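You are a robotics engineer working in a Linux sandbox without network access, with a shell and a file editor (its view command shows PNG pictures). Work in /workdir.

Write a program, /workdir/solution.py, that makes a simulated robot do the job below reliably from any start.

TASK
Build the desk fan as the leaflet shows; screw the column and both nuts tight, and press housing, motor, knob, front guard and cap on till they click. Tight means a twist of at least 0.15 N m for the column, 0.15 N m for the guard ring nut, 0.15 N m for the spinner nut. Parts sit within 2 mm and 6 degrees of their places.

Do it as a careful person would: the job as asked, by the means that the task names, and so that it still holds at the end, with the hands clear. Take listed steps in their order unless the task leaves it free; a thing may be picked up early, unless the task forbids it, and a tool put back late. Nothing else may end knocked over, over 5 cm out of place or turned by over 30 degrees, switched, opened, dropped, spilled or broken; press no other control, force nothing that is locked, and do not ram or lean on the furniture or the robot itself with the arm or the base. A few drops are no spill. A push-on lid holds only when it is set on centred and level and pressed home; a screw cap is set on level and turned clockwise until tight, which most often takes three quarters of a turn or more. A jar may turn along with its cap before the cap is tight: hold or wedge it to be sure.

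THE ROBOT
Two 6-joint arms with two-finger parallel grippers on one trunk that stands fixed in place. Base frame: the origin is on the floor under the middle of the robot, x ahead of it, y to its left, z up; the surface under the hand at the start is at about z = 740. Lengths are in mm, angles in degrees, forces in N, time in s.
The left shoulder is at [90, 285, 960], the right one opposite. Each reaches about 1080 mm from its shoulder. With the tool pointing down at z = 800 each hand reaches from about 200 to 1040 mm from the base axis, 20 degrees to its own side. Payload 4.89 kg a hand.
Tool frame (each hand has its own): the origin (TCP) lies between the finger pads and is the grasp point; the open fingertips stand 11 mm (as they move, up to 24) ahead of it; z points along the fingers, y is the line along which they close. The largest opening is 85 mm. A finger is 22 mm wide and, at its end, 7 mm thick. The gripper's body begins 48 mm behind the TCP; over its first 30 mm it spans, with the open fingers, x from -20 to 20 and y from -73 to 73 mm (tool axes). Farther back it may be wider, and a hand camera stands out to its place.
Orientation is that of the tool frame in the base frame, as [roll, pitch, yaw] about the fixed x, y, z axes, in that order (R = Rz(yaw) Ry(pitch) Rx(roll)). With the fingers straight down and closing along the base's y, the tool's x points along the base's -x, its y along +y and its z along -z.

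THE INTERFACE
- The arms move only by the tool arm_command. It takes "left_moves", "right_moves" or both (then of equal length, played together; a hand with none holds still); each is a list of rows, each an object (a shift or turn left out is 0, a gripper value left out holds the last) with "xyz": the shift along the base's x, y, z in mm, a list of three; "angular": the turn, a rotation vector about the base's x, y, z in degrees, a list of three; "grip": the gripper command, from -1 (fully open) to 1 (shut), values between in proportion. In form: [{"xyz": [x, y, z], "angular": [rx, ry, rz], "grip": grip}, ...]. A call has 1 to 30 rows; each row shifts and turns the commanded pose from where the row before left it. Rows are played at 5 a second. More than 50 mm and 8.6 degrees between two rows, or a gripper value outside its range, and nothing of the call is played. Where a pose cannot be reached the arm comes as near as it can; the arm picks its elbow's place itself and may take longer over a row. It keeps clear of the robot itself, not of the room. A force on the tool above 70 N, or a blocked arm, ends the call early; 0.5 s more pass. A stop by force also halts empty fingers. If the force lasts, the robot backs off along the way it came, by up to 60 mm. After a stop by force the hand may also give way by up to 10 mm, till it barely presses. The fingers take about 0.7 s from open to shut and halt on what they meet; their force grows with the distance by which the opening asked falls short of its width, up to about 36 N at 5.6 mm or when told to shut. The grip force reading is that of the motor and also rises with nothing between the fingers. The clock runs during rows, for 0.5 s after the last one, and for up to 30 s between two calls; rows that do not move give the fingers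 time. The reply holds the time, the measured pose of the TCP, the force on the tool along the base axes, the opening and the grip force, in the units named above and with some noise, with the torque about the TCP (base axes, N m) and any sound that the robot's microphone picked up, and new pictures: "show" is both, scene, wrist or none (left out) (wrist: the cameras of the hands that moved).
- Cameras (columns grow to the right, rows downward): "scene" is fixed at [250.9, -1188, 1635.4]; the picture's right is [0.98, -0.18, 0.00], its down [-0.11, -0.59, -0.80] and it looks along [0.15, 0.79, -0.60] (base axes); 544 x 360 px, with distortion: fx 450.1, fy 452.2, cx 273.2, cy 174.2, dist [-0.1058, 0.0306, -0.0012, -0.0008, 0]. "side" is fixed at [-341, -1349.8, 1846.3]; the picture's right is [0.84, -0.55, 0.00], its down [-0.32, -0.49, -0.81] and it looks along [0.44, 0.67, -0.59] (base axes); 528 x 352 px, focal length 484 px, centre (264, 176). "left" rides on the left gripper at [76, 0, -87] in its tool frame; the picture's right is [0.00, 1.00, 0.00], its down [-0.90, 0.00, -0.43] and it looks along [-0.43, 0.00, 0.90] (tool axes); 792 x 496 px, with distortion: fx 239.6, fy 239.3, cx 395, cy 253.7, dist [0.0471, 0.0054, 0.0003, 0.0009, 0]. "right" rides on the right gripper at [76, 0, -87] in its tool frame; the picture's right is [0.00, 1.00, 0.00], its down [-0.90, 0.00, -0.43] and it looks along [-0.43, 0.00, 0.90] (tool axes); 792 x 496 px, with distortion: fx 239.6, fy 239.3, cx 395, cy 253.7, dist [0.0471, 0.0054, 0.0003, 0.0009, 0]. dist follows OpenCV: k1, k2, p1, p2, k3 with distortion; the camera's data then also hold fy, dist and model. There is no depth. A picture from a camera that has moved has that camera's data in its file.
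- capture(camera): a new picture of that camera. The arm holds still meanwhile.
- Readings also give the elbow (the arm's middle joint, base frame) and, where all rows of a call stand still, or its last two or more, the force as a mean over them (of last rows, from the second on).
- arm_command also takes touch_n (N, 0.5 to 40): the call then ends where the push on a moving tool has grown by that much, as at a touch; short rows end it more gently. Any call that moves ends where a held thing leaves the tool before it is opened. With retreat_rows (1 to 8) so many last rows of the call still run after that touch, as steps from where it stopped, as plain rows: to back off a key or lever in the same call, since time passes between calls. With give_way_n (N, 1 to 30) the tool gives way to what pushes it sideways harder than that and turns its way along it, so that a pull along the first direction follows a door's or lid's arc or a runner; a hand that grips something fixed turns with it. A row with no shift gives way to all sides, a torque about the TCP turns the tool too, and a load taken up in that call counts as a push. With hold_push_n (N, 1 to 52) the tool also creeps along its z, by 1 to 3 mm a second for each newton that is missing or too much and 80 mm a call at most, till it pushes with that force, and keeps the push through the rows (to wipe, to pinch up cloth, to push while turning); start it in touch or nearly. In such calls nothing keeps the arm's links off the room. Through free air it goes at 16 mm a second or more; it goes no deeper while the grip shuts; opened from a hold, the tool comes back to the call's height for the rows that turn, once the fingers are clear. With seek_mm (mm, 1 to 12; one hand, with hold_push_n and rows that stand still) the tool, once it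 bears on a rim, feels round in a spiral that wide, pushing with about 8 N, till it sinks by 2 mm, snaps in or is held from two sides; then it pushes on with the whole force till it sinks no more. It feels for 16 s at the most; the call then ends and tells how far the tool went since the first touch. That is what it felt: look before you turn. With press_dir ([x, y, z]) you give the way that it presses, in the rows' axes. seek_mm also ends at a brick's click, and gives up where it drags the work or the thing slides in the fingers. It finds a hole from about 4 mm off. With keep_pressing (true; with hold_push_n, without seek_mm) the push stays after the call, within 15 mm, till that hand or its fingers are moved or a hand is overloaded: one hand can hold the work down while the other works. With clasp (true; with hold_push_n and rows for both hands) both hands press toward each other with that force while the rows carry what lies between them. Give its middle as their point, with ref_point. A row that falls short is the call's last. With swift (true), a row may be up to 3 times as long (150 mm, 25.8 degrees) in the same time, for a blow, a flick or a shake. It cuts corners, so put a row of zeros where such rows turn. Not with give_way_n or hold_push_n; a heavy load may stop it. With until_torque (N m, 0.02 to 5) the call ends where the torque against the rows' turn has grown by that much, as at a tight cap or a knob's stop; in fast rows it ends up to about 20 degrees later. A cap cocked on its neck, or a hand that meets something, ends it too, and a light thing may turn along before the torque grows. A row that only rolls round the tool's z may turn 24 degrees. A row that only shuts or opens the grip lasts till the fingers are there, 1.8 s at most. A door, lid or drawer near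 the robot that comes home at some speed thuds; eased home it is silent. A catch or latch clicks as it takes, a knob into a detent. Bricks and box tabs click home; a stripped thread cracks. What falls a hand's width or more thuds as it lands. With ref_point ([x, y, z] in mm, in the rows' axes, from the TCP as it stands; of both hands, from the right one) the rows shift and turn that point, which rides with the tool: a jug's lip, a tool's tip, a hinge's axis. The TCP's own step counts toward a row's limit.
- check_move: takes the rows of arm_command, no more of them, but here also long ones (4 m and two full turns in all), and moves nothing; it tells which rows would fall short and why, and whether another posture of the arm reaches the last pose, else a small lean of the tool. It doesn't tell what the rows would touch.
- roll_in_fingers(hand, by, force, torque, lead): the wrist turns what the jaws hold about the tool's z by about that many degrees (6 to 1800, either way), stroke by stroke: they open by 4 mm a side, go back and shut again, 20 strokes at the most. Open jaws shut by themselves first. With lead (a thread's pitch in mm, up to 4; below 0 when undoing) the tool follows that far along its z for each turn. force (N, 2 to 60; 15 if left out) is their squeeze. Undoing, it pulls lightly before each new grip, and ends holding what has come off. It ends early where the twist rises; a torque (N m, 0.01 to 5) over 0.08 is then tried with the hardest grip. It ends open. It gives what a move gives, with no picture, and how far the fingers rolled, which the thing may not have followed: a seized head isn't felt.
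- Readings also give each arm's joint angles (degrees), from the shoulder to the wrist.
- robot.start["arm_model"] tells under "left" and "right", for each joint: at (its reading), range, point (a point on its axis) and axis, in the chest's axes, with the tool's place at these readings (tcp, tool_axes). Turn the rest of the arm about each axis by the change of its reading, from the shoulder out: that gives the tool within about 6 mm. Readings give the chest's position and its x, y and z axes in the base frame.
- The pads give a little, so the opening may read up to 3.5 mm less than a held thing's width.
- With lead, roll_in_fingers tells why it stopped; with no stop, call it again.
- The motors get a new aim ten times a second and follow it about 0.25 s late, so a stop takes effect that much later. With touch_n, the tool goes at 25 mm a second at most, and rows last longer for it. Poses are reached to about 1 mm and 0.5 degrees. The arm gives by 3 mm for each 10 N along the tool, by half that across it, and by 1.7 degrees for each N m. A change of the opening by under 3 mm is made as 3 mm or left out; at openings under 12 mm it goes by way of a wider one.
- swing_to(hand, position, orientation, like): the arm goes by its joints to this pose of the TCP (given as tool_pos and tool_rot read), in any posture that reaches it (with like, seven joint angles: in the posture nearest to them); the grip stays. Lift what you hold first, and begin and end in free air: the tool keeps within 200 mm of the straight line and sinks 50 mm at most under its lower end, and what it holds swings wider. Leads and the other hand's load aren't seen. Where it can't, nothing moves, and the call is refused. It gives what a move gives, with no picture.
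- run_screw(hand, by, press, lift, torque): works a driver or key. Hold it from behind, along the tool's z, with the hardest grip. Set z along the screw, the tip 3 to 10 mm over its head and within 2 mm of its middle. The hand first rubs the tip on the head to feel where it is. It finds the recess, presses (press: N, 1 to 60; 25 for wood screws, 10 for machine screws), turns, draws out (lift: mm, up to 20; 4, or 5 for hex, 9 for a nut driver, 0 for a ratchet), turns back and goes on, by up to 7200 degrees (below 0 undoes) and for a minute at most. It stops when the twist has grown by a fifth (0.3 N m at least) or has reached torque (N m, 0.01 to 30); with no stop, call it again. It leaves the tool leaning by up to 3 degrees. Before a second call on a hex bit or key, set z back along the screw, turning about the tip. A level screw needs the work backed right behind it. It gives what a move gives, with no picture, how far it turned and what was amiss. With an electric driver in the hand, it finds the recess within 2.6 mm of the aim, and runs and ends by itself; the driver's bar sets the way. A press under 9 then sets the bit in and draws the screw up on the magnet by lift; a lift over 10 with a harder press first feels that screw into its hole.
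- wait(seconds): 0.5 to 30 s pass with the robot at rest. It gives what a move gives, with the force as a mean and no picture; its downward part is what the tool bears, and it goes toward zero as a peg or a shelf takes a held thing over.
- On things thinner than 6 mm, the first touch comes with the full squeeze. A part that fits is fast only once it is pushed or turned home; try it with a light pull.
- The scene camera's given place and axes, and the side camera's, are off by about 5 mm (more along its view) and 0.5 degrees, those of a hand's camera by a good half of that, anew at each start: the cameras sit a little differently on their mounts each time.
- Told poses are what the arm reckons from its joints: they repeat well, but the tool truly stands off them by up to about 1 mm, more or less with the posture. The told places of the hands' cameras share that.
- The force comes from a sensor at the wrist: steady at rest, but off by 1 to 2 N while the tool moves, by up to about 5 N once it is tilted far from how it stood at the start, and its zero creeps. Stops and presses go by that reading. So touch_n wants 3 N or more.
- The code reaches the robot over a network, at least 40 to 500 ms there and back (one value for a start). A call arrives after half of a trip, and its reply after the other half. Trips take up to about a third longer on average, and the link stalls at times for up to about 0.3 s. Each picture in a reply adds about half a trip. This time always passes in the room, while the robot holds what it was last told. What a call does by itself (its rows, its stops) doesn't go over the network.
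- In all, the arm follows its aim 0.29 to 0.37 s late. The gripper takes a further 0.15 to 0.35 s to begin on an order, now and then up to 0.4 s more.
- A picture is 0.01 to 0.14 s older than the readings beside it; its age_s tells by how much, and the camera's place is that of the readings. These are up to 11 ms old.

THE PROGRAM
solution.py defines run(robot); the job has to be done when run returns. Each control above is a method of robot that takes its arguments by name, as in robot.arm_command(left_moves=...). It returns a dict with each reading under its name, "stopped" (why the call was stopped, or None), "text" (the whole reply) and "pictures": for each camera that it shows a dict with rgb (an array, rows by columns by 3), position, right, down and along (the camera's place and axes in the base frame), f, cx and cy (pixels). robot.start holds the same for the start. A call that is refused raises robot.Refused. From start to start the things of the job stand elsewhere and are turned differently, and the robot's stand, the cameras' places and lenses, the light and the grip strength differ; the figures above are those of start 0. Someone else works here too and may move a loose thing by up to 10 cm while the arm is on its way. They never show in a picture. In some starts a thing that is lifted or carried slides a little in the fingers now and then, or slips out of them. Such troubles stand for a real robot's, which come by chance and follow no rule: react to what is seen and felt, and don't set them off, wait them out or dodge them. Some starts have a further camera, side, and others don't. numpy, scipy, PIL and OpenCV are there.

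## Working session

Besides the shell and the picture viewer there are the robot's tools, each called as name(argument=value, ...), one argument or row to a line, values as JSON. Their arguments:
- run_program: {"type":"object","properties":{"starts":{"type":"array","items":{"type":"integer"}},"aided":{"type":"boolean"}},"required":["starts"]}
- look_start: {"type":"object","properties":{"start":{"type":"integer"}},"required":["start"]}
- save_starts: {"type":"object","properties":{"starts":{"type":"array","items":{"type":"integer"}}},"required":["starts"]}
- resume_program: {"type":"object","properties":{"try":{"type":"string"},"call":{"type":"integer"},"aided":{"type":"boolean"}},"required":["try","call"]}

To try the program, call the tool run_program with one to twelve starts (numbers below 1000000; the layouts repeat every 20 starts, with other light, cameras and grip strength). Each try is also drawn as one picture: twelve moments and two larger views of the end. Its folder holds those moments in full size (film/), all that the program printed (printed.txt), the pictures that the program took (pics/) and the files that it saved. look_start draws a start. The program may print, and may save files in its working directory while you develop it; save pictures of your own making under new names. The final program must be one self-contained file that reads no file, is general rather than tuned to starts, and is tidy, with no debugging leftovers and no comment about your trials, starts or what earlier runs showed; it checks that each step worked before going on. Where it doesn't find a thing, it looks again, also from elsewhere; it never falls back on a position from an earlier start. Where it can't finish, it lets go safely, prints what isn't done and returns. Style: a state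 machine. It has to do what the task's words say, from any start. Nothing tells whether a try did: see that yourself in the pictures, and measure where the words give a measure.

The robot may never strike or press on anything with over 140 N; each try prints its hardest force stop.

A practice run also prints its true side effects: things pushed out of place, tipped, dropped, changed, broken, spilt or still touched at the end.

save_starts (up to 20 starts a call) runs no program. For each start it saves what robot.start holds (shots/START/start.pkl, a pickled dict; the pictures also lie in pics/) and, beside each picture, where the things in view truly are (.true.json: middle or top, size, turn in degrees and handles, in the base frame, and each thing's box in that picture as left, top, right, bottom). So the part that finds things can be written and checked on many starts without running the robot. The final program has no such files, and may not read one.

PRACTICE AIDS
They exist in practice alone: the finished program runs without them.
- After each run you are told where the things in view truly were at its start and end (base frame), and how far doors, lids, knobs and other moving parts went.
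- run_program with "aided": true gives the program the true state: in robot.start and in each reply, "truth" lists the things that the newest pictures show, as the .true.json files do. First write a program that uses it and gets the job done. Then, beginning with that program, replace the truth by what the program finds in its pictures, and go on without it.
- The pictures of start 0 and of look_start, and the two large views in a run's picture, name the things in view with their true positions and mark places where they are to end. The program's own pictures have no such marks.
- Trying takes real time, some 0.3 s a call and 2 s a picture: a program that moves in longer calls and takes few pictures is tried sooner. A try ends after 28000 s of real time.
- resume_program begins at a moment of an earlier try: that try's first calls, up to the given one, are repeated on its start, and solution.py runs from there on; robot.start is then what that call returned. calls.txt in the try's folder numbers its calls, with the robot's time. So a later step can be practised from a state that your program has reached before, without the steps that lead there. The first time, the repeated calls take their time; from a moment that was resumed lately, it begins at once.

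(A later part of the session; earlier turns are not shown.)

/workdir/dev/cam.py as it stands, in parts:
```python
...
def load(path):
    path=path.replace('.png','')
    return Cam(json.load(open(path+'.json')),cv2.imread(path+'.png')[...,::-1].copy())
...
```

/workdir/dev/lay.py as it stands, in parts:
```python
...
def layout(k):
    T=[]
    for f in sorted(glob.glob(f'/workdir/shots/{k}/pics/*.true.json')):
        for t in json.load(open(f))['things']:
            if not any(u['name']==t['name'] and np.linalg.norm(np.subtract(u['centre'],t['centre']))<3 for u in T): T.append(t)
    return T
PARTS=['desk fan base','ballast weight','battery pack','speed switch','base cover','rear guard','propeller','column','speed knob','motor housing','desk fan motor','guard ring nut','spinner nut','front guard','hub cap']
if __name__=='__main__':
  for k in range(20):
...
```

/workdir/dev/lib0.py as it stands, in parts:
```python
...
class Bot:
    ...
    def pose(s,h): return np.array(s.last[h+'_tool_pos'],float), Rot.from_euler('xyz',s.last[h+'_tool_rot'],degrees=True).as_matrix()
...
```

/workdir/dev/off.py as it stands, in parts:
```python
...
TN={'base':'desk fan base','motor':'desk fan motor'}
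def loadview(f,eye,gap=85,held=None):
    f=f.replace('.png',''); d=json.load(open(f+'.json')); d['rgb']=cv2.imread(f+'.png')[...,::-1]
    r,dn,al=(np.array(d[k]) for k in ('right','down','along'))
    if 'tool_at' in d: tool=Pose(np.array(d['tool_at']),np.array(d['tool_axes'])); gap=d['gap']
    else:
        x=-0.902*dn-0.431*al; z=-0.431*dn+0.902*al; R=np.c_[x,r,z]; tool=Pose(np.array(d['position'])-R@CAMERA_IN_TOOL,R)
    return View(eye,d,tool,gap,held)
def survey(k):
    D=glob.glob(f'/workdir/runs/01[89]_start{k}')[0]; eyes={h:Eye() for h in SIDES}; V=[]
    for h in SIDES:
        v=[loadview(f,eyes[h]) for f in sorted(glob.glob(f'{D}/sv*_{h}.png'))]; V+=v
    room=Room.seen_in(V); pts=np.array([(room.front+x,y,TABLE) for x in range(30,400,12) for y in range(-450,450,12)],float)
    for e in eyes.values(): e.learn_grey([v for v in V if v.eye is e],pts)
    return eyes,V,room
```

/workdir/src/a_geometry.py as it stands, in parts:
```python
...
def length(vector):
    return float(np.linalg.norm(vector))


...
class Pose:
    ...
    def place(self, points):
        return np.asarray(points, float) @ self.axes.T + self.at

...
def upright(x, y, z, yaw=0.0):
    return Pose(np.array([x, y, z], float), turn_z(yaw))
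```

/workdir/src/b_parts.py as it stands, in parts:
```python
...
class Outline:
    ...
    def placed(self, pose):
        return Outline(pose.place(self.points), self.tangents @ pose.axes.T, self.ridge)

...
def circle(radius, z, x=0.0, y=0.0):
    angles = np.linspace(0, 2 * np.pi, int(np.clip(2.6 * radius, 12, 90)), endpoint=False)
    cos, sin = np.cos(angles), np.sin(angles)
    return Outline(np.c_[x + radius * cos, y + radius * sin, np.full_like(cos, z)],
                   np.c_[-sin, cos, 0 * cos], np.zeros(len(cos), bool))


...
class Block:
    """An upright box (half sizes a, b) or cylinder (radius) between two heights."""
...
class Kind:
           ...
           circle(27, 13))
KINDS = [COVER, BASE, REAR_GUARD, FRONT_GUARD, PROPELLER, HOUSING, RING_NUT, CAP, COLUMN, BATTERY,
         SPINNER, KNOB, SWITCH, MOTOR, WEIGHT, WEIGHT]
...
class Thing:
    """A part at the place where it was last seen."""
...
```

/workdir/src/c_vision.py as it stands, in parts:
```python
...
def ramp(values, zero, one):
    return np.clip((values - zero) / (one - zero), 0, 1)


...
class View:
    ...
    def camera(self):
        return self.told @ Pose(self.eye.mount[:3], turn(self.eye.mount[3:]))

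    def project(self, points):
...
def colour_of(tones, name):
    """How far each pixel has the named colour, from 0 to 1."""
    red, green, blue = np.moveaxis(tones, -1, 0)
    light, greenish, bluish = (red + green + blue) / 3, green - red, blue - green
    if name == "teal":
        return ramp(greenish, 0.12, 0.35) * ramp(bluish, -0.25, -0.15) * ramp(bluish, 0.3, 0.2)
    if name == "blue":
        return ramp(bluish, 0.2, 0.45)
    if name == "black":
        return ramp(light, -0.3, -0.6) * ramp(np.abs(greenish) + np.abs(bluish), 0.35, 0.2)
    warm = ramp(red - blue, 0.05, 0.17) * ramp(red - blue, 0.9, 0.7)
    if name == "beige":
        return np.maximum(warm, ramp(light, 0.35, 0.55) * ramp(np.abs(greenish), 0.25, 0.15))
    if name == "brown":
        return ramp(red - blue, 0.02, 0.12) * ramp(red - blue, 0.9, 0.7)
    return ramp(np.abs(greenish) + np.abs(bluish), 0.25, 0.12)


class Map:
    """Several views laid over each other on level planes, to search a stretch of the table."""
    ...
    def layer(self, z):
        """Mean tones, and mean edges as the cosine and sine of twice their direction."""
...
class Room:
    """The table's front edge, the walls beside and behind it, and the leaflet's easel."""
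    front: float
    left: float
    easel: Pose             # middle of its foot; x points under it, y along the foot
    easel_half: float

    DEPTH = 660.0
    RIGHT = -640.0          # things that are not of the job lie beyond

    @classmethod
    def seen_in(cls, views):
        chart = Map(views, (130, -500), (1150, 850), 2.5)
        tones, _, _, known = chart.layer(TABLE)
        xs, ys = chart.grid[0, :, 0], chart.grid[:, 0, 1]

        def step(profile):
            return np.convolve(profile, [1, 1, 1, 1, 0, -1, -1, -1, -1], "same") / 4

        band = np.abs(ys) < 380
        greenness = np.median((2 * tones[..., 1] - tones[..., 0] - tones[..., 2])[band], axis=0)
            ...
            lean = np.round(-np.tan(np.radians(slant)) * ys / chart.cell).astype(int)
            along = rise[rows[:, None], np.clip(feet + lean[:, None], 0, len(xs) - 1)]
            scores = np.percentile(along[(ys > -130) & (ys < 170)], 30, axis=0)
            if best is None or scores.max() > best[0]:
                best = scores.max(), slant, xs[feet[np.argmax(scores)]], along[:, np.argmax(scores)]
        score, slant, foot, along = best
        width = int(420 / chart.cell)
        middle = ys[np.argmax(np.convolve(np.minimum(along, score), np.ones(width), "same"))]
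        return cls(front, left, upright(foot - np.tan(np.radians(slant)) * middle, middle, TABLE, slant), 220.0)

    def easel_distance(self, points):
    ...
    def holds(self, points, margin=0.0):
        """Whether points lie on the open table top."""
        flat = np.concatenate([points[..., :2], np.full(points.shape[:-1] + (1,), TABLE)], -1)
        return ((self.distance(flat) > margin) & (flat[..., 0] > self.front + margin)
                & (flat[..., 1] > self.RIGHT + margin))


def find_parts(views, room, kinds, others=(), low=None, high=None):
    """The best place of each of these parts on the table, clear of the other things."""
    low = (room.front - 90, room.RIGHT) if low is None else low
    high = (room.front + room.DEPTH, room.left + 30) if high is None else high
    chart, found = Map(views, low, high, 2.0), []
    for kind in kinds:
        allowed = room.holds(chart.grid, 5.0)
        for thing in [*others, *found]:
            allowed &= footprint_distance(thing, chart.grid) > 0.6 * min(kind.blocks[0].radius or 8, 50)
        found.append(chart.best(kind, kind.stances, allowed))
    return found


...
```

View /tmp/m.png

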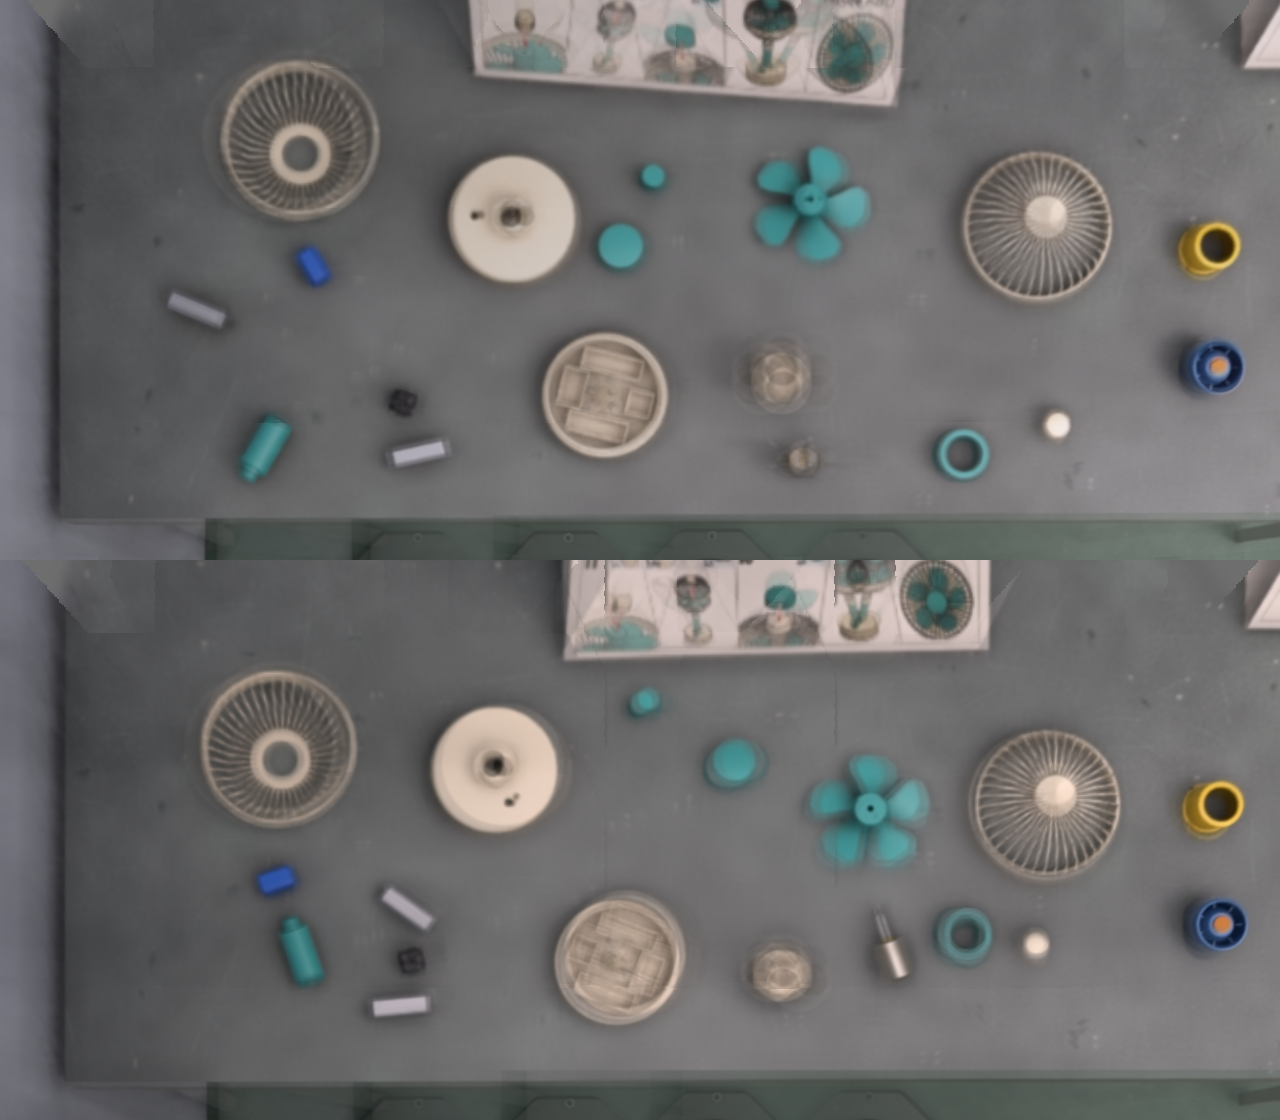

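```bash
cd /workdir; cat /tmp/cal.py | head -80; python3 - <<'E'
import pickle
s=pickle.load(open('shots/0/start.pkl','rb'))
print(s.keys()); import numpy as np
for k,v in s['arm_model']['right'].items(): print(k,v)
print(s['chest position'], s['chest axes'])
print({k:(v if k!='rgb' else v.shape) for k,v in s['pictures']['right'].items()})
E
```

```text
import sys; sys.path.insert(0,'/workdir/dev')
from meas import *
# name, centre, circles (r,z,side)
sets={'l':[('base_cover',(432,127),[(10.6,30,'near'),(62,21,'far')]),('desk_fan_base',(450,-33),[(55.5,20,'near')]),],
      'r':[('guard_ring_nut',(343,-291),[(18.2,13,'near'),(24.2,13,'far')]),('hub_cap',(582,-58),[(21.5,12,'far')]),('desk_fan_base',(450,-33),[(55.5,20,'near')]),('motor_housing',(370,-206),[(14.3,60,'all')]),('front_guard',(510,-405),[(18.8,54,'far')])]}
out={}
for h,S in sets.items():
    V={n:[ld(f) for f in sorted(glob.glob(f'runs/006_start0/{h}_{n}_?.png'))] for n,_,_ in S}
    x=np.r_[np.zeros(6),np.concatenate([np.r_[C,np.ravel([k[:2] for k in cs])] for _,C,cs in S])].astype(float); x0=x.copy()
    for reach in (5,4,3,2,1.5,1.5):
        obs=[];i=6
        for n,_,cs in S:
            for j,(r,z,side) in enumerate(cs):
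                for c in V[n]:
                    setm(c,x[:6]); a=np.linspace(0,2*np.pi,80,endpoint=False); C=x[i:i+2]; r,z=x[i+2+2*j:i+4+2*j]
                    P=circ(C,r,z,a); d=(P[:,:2]-C)/r; e=((c.p-P)[:,:2]*d).sum(1)/(c.p[2]-P[:,2])
                    # 'near' for holes: wall hidden when the camera is outside; 'far' for outer edges
                    m={'near':e>0.02,'far':e<-0.02,'all':e<9}[side]
                    uv=c.proj(P); m&=(uv[:,1]>5)&((uv[:,1]<285)|((abs(uv[:,0]-395)<60)&(uv[:,1]<390)))
                    a=a[m]
                    if len(a)<3: continue
                    q,nn,w=snap(c,circ(C,r,z,a),circ(C,r,z,a+0.01),reach); obs.append((c,i,j,a,q,nn,n))
            i+=2+2*len(cs)
        def res(x,split=False):
            o=[]
            for c,i,j,a,q,nn,n in obs:
                setm(c,x[:6]); o.append(((c.proj(circ(x[i:i+2],*x[i+2+2*j:i+4+2*j],a))-q)*nn).sum(1))
            return o if split else np.r_[np.concatenate(o),(x-x0)*np.r_[[.1]*6,[0.3]*(len(x)-6)]]
        x=least_squares(res,x,loss='cauchy',f_scale=0.15*reach).x
    print(h,np.round(x[:6],2),np.round(x[6:],2),np.median(abs(res(x))))
    print([ (o[6][:6],round(float(np.median(abs(r))),2)) for o,r in zip(obs,res(x,True))])
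    out[h]=x[:6].tolist()
json.dump(out,open('/tmp/mount0.json','w'))
dict_keys(['stopped', 'text', 'time', 'left_tool_pos', 'left_tool_rot', 'left_force', 'left_wrist_torque', 'left_finger_gap', 'left_grasp_force', 'left_joint angles', 'left_elbow', 'right_tool_pos', 'right_tool_rot', 'right_force', 'right_wrist_torque', 'right_finger_gap', 'right_grasp_force', 'right_joint angles', 'right_elbow', 'chest position', 'chest axes', 'pictures', 'arm_model'])
at [3.31, 16.29, 0.0, 83.95, 100.36, 89.97, 3.33]
range [[-170.0, 170.0], [-95.0, 112.0], [0.0, 0.0], [2.0, 164.0], [-66.0, 273.0], [-170.0, 170.0], [-175.0, 175.0]]
point [[60.0, -420.0, 0.0], [52.0, -282.2, 0.0], [52.0, -282.2, 0.0], [178.6, -406.1, 407.9], [563.7, -383.8, 338.3], [556.4, -257.1, 338.3], [656.4, -251.2, 238.5]]
axis [[0.0, 0.0, 1.0], [-0.0578, 0.9983, 0.0], [0.0, 0.0, 0.0], [-0.0578, 0.9983, 0.0], [0.0578, -0.9983, 0.0], [-0.9983, -0.0578, -0.002], [0.002, 0.0006, -1.0]]
slides [False, False, False, False, False, False, False]
tcp [656.7, -251.1, 96.4]
tool_axes [[-1.0, 0.0003, -0.002], [0.0003, 1.0, 0.0006], [0.002, 0.0006, -1.0]]
[0.0, 0.0, 959.9] [[1.0, -0.0002, 0.0], [0.0002, 1.0, 0.0], [0.0, 0.0, 1.0]]
{'position': array([ 579.7, -250.4, 1141.8]), 'right': array([5.0e-04, 1.0e+00, 2.5e-03]), 'down': array([ 0.9016, -0.0016,  0.4325]), 'along': array([ 0.4325,  0.0021, -0.9016]), 'f': 239.6, 'cx': 395.0, 'cy': 253.7, 'fy': 239.3, 'dist': array([0.0471, 0.0054, 0.0003, 0.0009, 0.    ]), 'model': 'radial', 'age_s': 0.041, 'rgb': (496, 792, 3)}
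```

```bash
cd /workdir; cat dev/lib1.py dev/lib2.py; ls runs/006_start0 runs/015_start12 | tr '\n' ' '
```

```text
class Arm:
    def __init__(s,b,h):
        s.b=b; s.h=h; s.p,s.R=b.pose(h)
    def meas(s): return s.b.pose(s.h)
    @property
    def gap(s): return s.b.last[s.h+'_finger_gap']
    def call(s,rows,**k):
        r=s.b.cmd(s.h,rows,**k)
        for row in rows:
            s.p=s.p+row.get('xyz',0); s.R=Rot.from_rotvec(row.get('angular',[0,0,0]),degrees=True).as_matrix()@s.R
        if r['stopped'] or 'hold_push_n' in k: s.p,s.R=s.meas()
        extra(r); return r
    def go(s,p,R=None,step=40,ang=8,gap=None,settle=0,**k):
        d=np.array(p,float)-s.p; rv=np.zeros(3) if R is None else Rot.from_matrix(R@s.R.T).as_rotvec(degrees=True)
        n=int(max(1,np.ceil(np.linalg.norm(d)/step),np.ceil(np.linalg.norm(rv)/ang)))
        row={'xyz':(d/n).tolist(),'angular':(rv/n).tolist()}
        if gap is not None: row['grip']=G(gap)
        rows=[dict(row) for _ in range(n)]+[{}]*settle
        while rows:
            r=s.call(rows[:30],**k); rows=rows[30:]
            if r['stopped']: break
        return r
    def grip(s,gap): return s.call([{'grip':G(gap)}])
    def rep(s,tag): 
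        l=s.b.last;h=s.h; print('  ',tag,'t',l['time'],l[h+'_tool_pos'],l[h+'_tool_rot'],'F',l[h+'_force'],'T',l[h+'_wrist_torque'],'gap',l[h+'_finger_gap'],l[h+'_grasp_force'])
    def yawR(s,a,m=360):
        p=s.p; home=np.degrees(np.arctan2(p[1]-(420 if s.h=='left' else -420),p[0]-60))
        return Rz(home+wrap(a-home,m))@DOWN
def extra(r):
    for l in r['text'].split('\n'):
        if not l.startswith(('time','left_','right_','chest','left joints','right joints','truth')) and l.strip(): print('      >>',l[:330])
def truth(robot,name):
    out=[]
    for cam in ('scene','side','left','right'):
        try: out=[t for t in robot.capture(camera=cam)['truth'] if t['name']==name]
        except robot.Refused: continue
        if out: break
    return out
def setup(robot):
    global b,A,RB
    RB=robot; b=Bot(robot); b.last=robot.wait(seconds=0.5); A={h:Arm(b,h) for h in ('left','right')}
def find(n):
    o=truth(RB,n); return o[0] if o else None
def tr(*ns):
    for n in ns:
        x=find(n); print('   truth',n,x and (x['centre'],x['yaw'],x['tilt'],x['foot_top_z']))
def exact(a,p):
    for i in range(3):
        e=np.array(p)-a.meas()[0]
        if np.linalg.norm(e)<0.35: break
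        a.call([{'xyz':e.tolist()},{}]); 
    a.p=np.array(p,float)
def pick(h,name,w,depth,off=(0,0),yaw=0,open_=16):
    a=A[h]; print(name); t=find(name); c=np.array(t['centre'],float); c[:2]+=off; top=t['foot_top_z'][1]; z=top-depth+tip(w)
    a.go([a.p[0],a.p[1],max(a.p[2],1020)]); a.go([c[0],c[1],a.p[2]],a.yawR(yaw),gap=w+open_); g=np.array([c[0],c[1],z])
    a.go(g+[0,0,20]); a.go(g,step=5,touch_n=5); a.grip(0); a.rep('shut'); return a,a.meas()[0][2]-t['foot_top_z'][0]
def to(a,xy,zb,dz,hi,name=None,down=44):
    a.go([a.p[0],a.p[1],hi+dz],step=25); a.go([xy[0],xy[1],hi+dz],step=25); a.go([xy[0],xy[1],zb+dz+4],step=15,settle=2); exact(a,a.p)
    a.call([{}],show='wrist'); savepic('hover_'+str(b.last['time']),b.last['pictures'][a.h]); a.rep('hover')
    if name: tr(name)
    a.go(a.p-[0,0,down],step=1.5,touch_n=4); a.rep('touch'); print('   bottom at',round(a.meas()[0][2]-dz,1))
def unload(a):
    for i in range(5):
        f=b.last[a.h+'_force'][2]
        if f<1.5: break
        a.call([{'xyz':[0,0,f/3.2]},{},{}])
    a.p,a.R=a.meas()
def press(a,dz,fs=(5,10,15,20,25,30)):
    for f in fs:
        a.call([{}]*5,hold_push_n=f); l=b.last; print('   ',f,l[a.h+'_force'],l[a.h+'_wrist_torque'],'bottom',round(a.meas()[0][2]-dz,1))
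    unload(a)
def leave(a,w,up=60):
    a.grip(w+8); a.p,a.R=a.meas(); a.go(a.p+[0,0,up],step=15,show='wrist'); savepic('after_'+str(b.last['time']),b.last['pictures'][a.h]); a.p,a.R=a.meas()
def yaws(*ns):
    T={}
    for cam in ('scene','side'):
        for t in RB.capture(camera=cam)['truth']: T[t['name']]=t
    print('   yaws',[(n[-6:],T[n]['yaw'],T[n]['foot_top_z'][0]) for n in ns if n in T])
def screw(a,w,names,sgn=-1,push=8,strokes=6):
    for k in range(strokes):
        r=a.call([{'angular':[0,0,sgn*12]}]*15,hold_push_n=push,until_torque=0.15); a.rep('turn'); yaws(*names)
        if r['stopped']: return True
        unload(a); a.grip(w+10); a.call([{'angular':[0,0,-sgn*20]}]*9); a.grip(0)
def tighten(a,names,sgn=-1,push=12,n=6):
    for i in range(n):
        a.call([{'angular':[0,0,sgn*1.5]}]*2+[{}]*3,hold_push_n=push); l=b.last; print('   ',l[a.h+'_tool_pos'],l[a.h+'_tool_rot'],l[a.h+'_force'],l[a.h+'_wrist_torque']); yaws(*names)
runs/006_start0: calls.txt film film.png l_base_cover_0.json l_base_cover_0.png l_base_cover_1.json l_base_cover_1.png l_base_cover_2.json l_base_cover_2.png l_base_cover_3.json l_base_cover_3.png l_base_cover_4.json l_base_cover_4.png l_base_cover_5.json l_base_cover_5.png l_base_cover_6.json l_base_cover_6.png l_battery_pack_0.json l_battery_pack_0.png l_battery_pack_1.json l_battery_pack_1.png l_battery_pack_2.json l_battery_pack_2.png l_battery_pack_3.json l_battery_pack_3.png l_battery_pack_4.json l_battery_pack_4.png l_battery_pack_5.json l_battery_pack_5.png l_battery_pack_6.json l_battery_pack_6.png l_column_0.json l_column_0.png l_column_1.json l_column_1.png l_column_2.json l_column_2.png l_column_3.json l_column_3.png l_column_4.json l_column_4.png l_column_5.json l_column_5.png l_column_6.json l_column_6.png l_desk_fan_base_0.json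 l_desk_fan_base_0.png l_desk_fan_base_1.json l_desk_fan_base_1.png l_desk_fan_base_2.json l_desk_fan_base_2.png l_desk_fan_base_3.json l_desk_fan_base_3.png l_desk_fan_base_4.json l_desk_fan_base_4.png l_desk_fan_base_5.json l_desk_fan_base_5.png l_desk_fan_base_6.json l_desk_fan_base_6.png l_rear_guard_0.json l_rear_guard_0.png l_rear_guard_1.json l_rear_guard_1.png l_rear_guard_2.json l_rear_guard_2.png l_rear_guard_3.json l_rear_guard_3.png l_rear_guard_4.json l_rear_guard_4.png l_rear_guard_5.json l_rear_guard_5.png l_rear_guard_6.json l_rear_guard_6.png l_speed_switch_0.json l_speed_switch_0.png l_speed_switch_1.json l_speed_switch_1.png l_speed_switch_2.json l_speed_switch_2.png l_speed_switch_3.json l_speed_switch_3.png l_speed_switch_4.json l_speed_switch_4.png l_speed_switch_5.json l_speed_switch_5.png l_speed_switch_6.json l_speed_switch_6.png pics printed.txt r_desk_fan_base_0.json r_desk_fan_base_0.png r_desk_fan_base_1.json r_desk_fan_base_1.png r_desk_fan_base_2.json r_desk_fan_base_2.png r_desk_fan_base_3.json r_desk_fan_base_3.png r_desk_fan_base_4.json r_desk_fan_base_4.png r_desk_fan_base_5.json r_desk_fan_base_5.png r_desk_fan_base_6.json r_desk_fan_base_6.png r_desk_fan_motor_0.json r_desk_fan_motor_0.png r_desk_fan_motor_1.json r_desk_fan_motor_1.png r_desk_fan_motor_2.json r_desk_fan_motor_2.png r_desk_fan_motor_3.json r_desk_fan_motor_3.png r_desk_fan_motor_4.json r_desk_fan_motor_4.png r_desk_fan_motor_5.json r_desk_fan_motor_5.png r_desk_fan_motor_6.json r_desk_fan_motor_6.png r_front_guard_0.json r_front_guard_0.png r_front_guard_1.json r_front_guard_1.png r_front_guard_2.json r_front_guard_2.png r_front_guard_3.json r_front_guard_3.png r_front_guard_4.json r_front_guard_4.png r_front_guard_5.json r_front_guard_5.png r_front_guard_6.json r_front_guard_6.png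 r_guard_ring_nut_0.json r_guard_ring_nut_0.png r_guard_ring_nut_1.json r_guard_ring_nut_1.png r_guard_ring_nut_2.json r_guard_ring_nut_2.png r_guard_ring_nut_3.json r_guard_ring_nut_3.png r_guard_ring_nut_4.json r_guard_ring_nut_4.png r_guard_ring_nut_5.json r_guard_ring_nut_5.png r_guard_ring_nut_6.json r_guard_ring_nut_6.png r_hub_cap_0.json r_hub_cap_0.png r_hub_cap_1.json r_hub_cap_1.png r_hub_cap_2.json r_hub_cap_2.png r_hub_cap_3.json r_hub_cap_3.png r_hub_cap_4.json r_hub_cap_4.png r_hub_cap_5.json r_hub_cap_5.png r_hub_cap_6.json r_hub_cap_6.png r_motor_housing_0.json r_motor_housing_0.png r_motor_housing_1.json r_motor_housing_1.png r_motor_housing_2.json r_motor_housing_2.png r_motor_housing_3.json r_motor_housing_3.png r_motor_housing_4.json r_motor_housing_4.png r_motor_housing_5.json r_motor_housing_5.png r_motor_housing_6.json r_motor_housing_6.png r_propeller_0.json r_propeller_0.png r_propeller_1.json r_propeller_1.png r_propeller_2.json r_propeller_2.png r_propeller_3.json r_propeller_3.png r_propeller_4.json r_propeller_4.png r_propeller_5.json r_propeller_5.png r_propeller_6.json r_propeller_6.png r_speed_knob_0.json r_speed_knob_0.png r_speed_knob_1.json r_speed_knob_1.png r_speed_knob_2.json r_speed_knob_2.png r_speed_knob_3.json r_speed_knob_3.png r_speed_knob_4.json r_speed_knob_4.png r_speed_knob_5.json r_speed_knob_5.png r_speed_knob_6.json r_speed_knob_6.png r_spinner_nut_0.json r_spinner_nut_0.png r_spinner_nut_1.json r_spinner_nut_1.png r_spinner_nut_2.json r_spinner_nut_2.png r_spinner_nut_3.json r_spinner_nut_3.png r_spinner_nut_4.json r_spinner_nut_4.png r_spinner_nut_5.json r_spinner_nut_5.png r_spinner_nut_6.json r_spinner_nut_6.png solution.py  runs/015_start12: after_859.8.json after_859.8.png after_905.4.json after_905.4.png after_944.9.json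 after_944.9.png calls.txt film film.png hover_885.8.json hover_885.8.png hover_925.4.json hover_925.4.png pics printed.txt solution.py 
```

```bash
cd /workdir; cat > dev/mos.py <<'E'
from off import *
ims=[]
for k in map(int,sys.argv[1:]):
    eyes,V,room=survey(k)
    ch=Map(V,(room.front-20,-680),(room.front+380,-80),1.0)
    t=ch.layer(TABLE+18,'tones'); im=np.clip(np.exp(t)*118-8,0,255).astype(np.uint8)
    ims.append(im.transpose(1,0,2)[::-1,::-1])
cv2.imwrite('/tmp/m.png',np.vstack([np.hstack(ims[i:i+2]) for i in range(0,len(ims),2)])[...,::-1])
E
python3 dev/mos.py 0 16 5 6 17 18; python3 - <<'E'
import sys; sys.path.insert(0,'dev')
from lay import *
for k in range(20):
    T=layout(k); print(k,'ymin',min(t['centre'][1] for t in T if t['name'] in PARTS),[(t['name'][:14],t['centre'][:2]) for t in T if t['name'] not in PARTS and t['centre'][1]>-700 and 'leaflet' not in t['name']])
E
```

```text
0 ymin -405.0 []
1 ymin -328.0 []
2 ymin -398.0 []
3 ymin -421.0 []
4 ymin -370.0 []
5 ymin -404.0 []
6 ymin -391.0 []
7 ymin -377.0 []
8 ymin -350.0 []
9 ymin -372.0 []
10 ymin -373.0 []
11 ymin -415.0 []
12 ymin -381.0 []
13 ymin -430.0 []
14 ymin -411.0 []
15 ymin -398.0 []
16 ymin -283.0 []
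17 ymin -407.0 []
18 ymin -369.0 []
19 ymin -405.0 []
```

View /tmp/m.png

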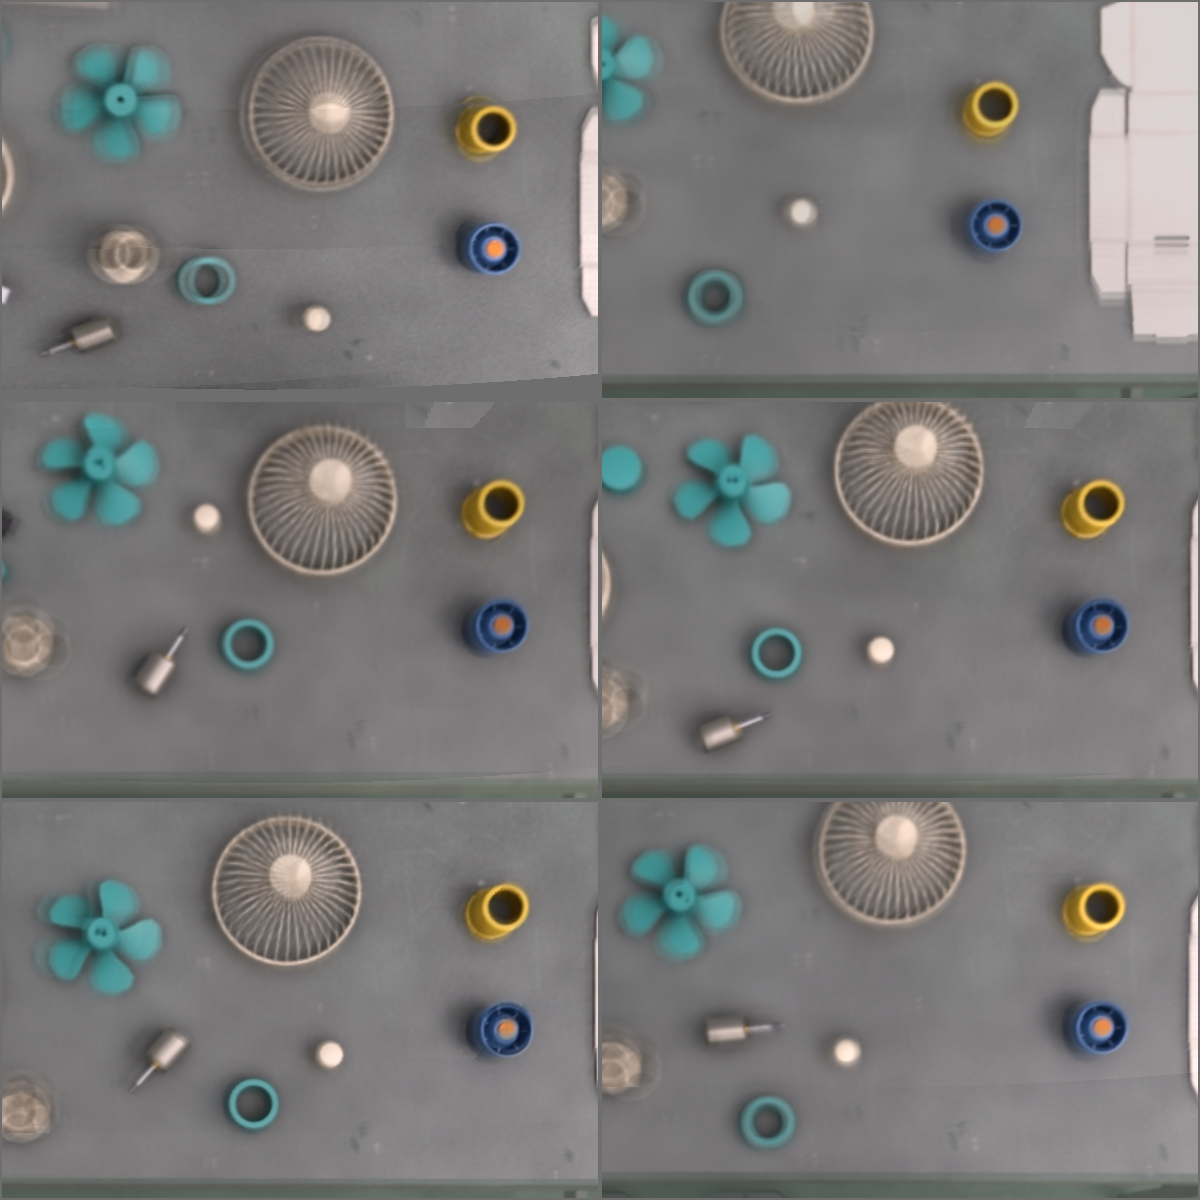

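```bash
cd /workdir; python3 - <<'E'
s=open('src/c_vision.py').read()
s=s.replace('''    warm = ramp(red''','''    if name == "yellow":
        return ramp(red - blue, 0.7, 0.9)
    warm = ramp(red''')
s=s.replace('''    RIGHT = -640.0          # things that are not of the job lie beyond
''','''    WIDTH = 1230.0          # another job's things lie beyond
''')
s=s.replace('''    easel_half: float

''','''    easel_half: float
    strangers: list         # things that are not of this job

''')
s=s.replace("(flat[..., 1] > self.RIGHT + margin)","(flat[..., 1] > self.left - self.WIDTH + margin)")
s=s.replace("low = (room.front - 90, room.RIGHT) if","low = (room.front - 90, room.left - room.WIDTH - 40) if")
s=s.replace("chart = Map(views, (130, -500), (1150, 850), 2.5)","chart = Map(views, (130, -700), (1150, 850), 2.5)")
s=s.replace('''        return cls(front, left, upright(foot - np.tan(np.radians(slant)) * middle, middle, TABLE, slant), 220.0)
''','''        easel = upright(foot - np.tan(np.radians(slant)) * middle, middle, TABLE, slant)

        _, _, stats, middles = cv2.connectedComponentsWithStats((chart.layer(TABLE + 28, "yellow") > 0.5).astype(np.uint8))
        spots = chart.grid[0, 0] + chart.cell * middles[1:][stats[1:, cv2.CC_STAT_AREA] > 8]
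        room = cls(front, left, easel, 220.0, [])
        room.strangers = [Thing(STRANGER, STRANGER.stances[0], upright(*spot, TABLE))
                          for spot in spots if room.holds(spot)]
        return room
''')
s=s.replace("if not any(map(thing.overlaps, others))","if not any(map(thing.overlaps, [*others, *room.strangers]))")
open('src/c_vision.py','w').write(s)
s=open('src/b_parts.py').read()
s=s.replace('''KINDS = [''','''STRANGER = Kind("thing of another job", "yellow", [Block(0, 50, 32)], circle(25, 30), circle(15, 30), circle(35, 30))
KINDS = [''')
open('src/b_parts.py','w').write(s)
E
cat > dev/t.py <<'E'
import os; os.environ['OMP_NUM_THREADS']='1'; os.environ['OPENBLAS_NUM_THREADS']='1'
from off import *
from multiprocessing import Pool
cv2.setNumThreads(1)
def one(k):
    t=time.time(); eyes,V,room=survey(k); T=layout(k)
    o=f'{k} s{len(room.strangers)}|'
    F=find_parts(V,room,KINDS)
    chart=Map(V,(room.front-90,room.left-1270),(room.front+660,room.left+30),2.0); al=room.holds(chart.grid,5.)&chart.layer(TABLE,'known')
    for kd,f in zip(KINDS,F):
        if f is None: o+=f' {kd.name}:NONE'; continue
        c=[x for x in T if x['name']==TN.get(f.kind.name,f.kind.name)]
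        mid=f.pose.place([0,0,f.kind.height/2])
        e=min(np.hypot(*(mid[:2]-x['centre'][:2])) for x in c)
        ly=c[0]['foot_top_z'][1]-740<f.kind.height-5
        fp=max([q.score for st in kd.stances for q in chart.candidates(kd,st,al,12) if not any(q.overlaps(g) for g in F+room.strangers if g)],default=0)
        o+=f' {f.kind.name.split()[-1][:3]}{"L" if f.stance.name!="upright" else ""}{"?!" if ly!=(f.stance.name!="upright") else ""}:{f.score*100:.0f}'+(f'/{fp*100:.0f}' if fp>0.05 else '')+(f'[!{e:.0f} {mid[:2].round()}]' if e>10 else '')
    return o
with Pool(2) as p:
    for o in p.imap(one,[int(a) for a in sys.argv[1:]] or range(20)): print(o,flush=True)
E
timeout 550 python3 dev/t.py
```

```text
0 s2| cov:58 bas:39 gua:64 gua:50 pro:23 hou:57/57 nut:43 cap:62 colL:42 pac:55 nut:72/14 kno:53 swi:14/13 motL:23/14 wei:80/37 wei:72/37
1 s2| cov:50 bas:32 gua:56 gua:53 pro:44 hou:75/75 nut:59 cap:48 col:35/26 pac:53 nut:73/9 kno:45/10 swi:36/21 mot:44/8 wei:72/35 wei:62/35
2 s2| cov:55 bas:28 gua:74 gua:63 pro:48 hou:65/65 nut:70 cap:52 colL:36/8 pac:61 nut:82/11 kno:38/12 swi:10/9[!561 [1068.  204.]] mot:60/10 wei:77/35 wei:56/35
3 s1| cov:43 bas:33 gua:57 gua:58 pro:44 hou:75/75 nut:71 cap:68 colL:26/6 pac:44/8 nut:75/37 kno:57 swi:27/9 mot:56/15 wei:56/33 wei:52/33
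4 s2| cov:50 bas:34 gua:66 gua:64 pro:43 hou:79/79 nut:69 cap:45 colL:27/10 pac:52 nut:81/14 kno:44 swi:17/7 mot:57/10 wei:60/35 wei:51/35
5 s2| cov:48 bas:35 gua:74 gua:52 pro:42 hou:73/73 nut:66 cap:49 colL:38/13 pac:57 nut:61/12 kno:53/12 swi:35/8 motL:23/7 wei:67/40 wei:66/40
6 s2| cov:51 bas:29 gua:71 gua:43 pro:44 hou:63/63 nut:52 cap:59 col:36/13 pac:38 nut:72/11 kno:38/12 swi:21/6 motL:20/8 wei:73/37 wei:61/37
7 s2| cov:51 bas:38 gua:72 gua:57 pro:36 hou:75/75 nut:72 cap:61 colL:49/13 pac:51 nut:66/10 kno:32/16 swi:30/10 mot:57/12 wei:79/34 wei:76/34
8 s2| cov:56 bas:36 gua:75 gua:59 pro:38 hou:61/61 nut:66 cap:46 col:41/13 pac:66 nut:69 kno:49/12 swi:25 mot:42/9 wei:72/43 wei:71/43
9 s2| cov:59 bas:41 gua:70 gua:44 pro:41 hou:79/79 nut:66 cap:54 colL:41/21 pac:61 nut:76/11 kno:46/8 swi:32/9 motL:23/10 wei:80/37 wei:77/37
10 s2| cov:42 bas:26 gua:64 gua:50 pro:35 hou:56/56 nut:64 cap:55 colL:33/11 pac:42 nut:44/11 kno:43/11 swi:25/8 mot:36/9 wei:72/36 wei:54/36
11 s2| cov:45 bas:35 gua:62 gua:54 pro:42 hou:79/79 nut:63 cap:52 col:30/16 pac:52 nut:65/13 kno:53/12 swi:24/7 mot:48/8 wei:78/40 wei:60/40
12 s2| cov:54 bas:37 gua:72 gua:66 pro:41 hou:79/79 nut:74 cap:59 col:40 pac:64 nut:77/17 kno:56 swi:17/10 mot:62/13 wei:81/34 wei:76/34
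13 s2| cov:56 bas:38 gua:69 gua:51 pro:48 hou:80/80 nut:62 cap:65 col:42/14 pac:61 nut:73/14 kno:56/13 swi:29/9 mot:53/9 wei:81/41 wei:75/41
14 s2| cov:62 bas:28 gua:70 gua:57 pro:37 hou:61/61 nut:70 cap:46 colL:40/9 pac:48 nut:66/16 kno:45 swi:19/8 mot:56/9 wei:82/33 wei:67/33
15 s2| cov:44 bas:38 gua:43 gua:60 pro:53 hou:75/75 nut:68 cap:74 colL:38 pac:48 nut:85/15 kno:64 swi:22/10 mot:64/13 wei:67/40 wei:51/40
16 s2| cov:73 bas:41 gua:74 gua:53 pro:36 hou:78/78 nut:66 cap:74 colL:47/13 pac:73 nut:49/13 kno:51 swi:29/7 mot:54/10 wei:78/36 wei:77/36
17 s2| cov:63 bas:29 gua:77 gua:53 pro:40 hou:58/58 nut:52 cap:29 col:43/9 pac:65 nut:76/16 kno:38/15 swi:23/9 motL:22/11 wei:80/32 wei:61/32
18 s2| cov:48 bas:26 gua:73 gua:60 pro:37 hou:61/61 nut:68 cap:47 colL:27/6 pac:45 nut:71/15 kno:41/7 swi:17/8 motL:16/10 wei:51/38 wei:41/38
19 s2| cov:55 bas:24 gua:78 gua:59 pro:26 hou:53/53 nut:55 cap:43 colL:33/7 pac:58 nut:60/15 kno:28/10 swi:21/9 motL:16/10 wei:72/35 wei:62/35
```

```bash
cd /workdir; cat > dev/sheet.py <<'E'
from off import *
import re
mt=json.load(open('/tmp/mount0.json')); eyes={h:Eye() for h in 'lr'}
for h in 'lr': eyes[h].mount=np.array(mt[h])
print(mt)
T=layout(0); tiles=[]
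def tile(v,outl,c,span,size=300):
    uv=v.project(c); s=abs(v.project(c+[0,span,0])-uv).max(); s=max(s,abs(v.project(c+[span,0,0])-uv).max()); k=size/2/s
    M=np.array([[k,0,size/2-k*uv[0]],[0,k,size/2-k*uv[1]]]); im=cv2.warpAffine(v.image,M,(size,size),flags=cv2.INTER_CUBIC); im=np.clip(im*1.15,0,255).astype(np.uint8)
    if outl is not None:
      for p in v.project(outl.points): cv2.circle(im,tuple(np.round((p*k+M[:,2])*8).astype(int)),8,(255,0,0),-1,cv2.LINE_AA,3)
    return im
if __name__=='__main__':
  for kd in KINDS[:-1]:
    n=TN.get(kd.name,kd.name); fs=sorted(glob.glob('runs/006_start0/?_'+n.replace(' ','_')+'_?.png'))
    if not fs: continue
    t=[x for x in T if x['name']==n][0]; h=fs[0].split('/')[-1][0]; V=[loadview(f,eyes[h]) for f in fs if f.split('/')[-1][0]==h]
    v=min(V,key=lambda v:length(v.camera().at[:2]-t['centre'][:2]))
    pose=upright(*t['centre'][:2],TABLE,t['yaw'])
    tiles.append(tile(v,kd.outline.placed(pose) if kd not in (COLUMN,MOTOR) else None,pose.at+[0,0,15],max(kd.reach*1.25,25) if kd not in (COLUMN,MOTOR) else 50))
  while len(tiles)%5: tiles.append(tiles[0]*0)
  cv2.imwrite('/tmp/m.png',np.vstack([np.hstack(tiles[i:i+5]) for i in range(0,len(tiles),5)])[...,::-1])
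E
python3 dev/sheet.py
```

```text
{'l': [0.7873838022112222, 0.32160280975526045, -5.996682619966442, 0.2568437367304394, -0.15633701149346504, -0.0954560729109892], 'r': [1.77925738856781, 2.114492995575495, -7.259007358374684, -0.31986302316210574, 0.06663884971688296, -0.05400105478765943]}
```

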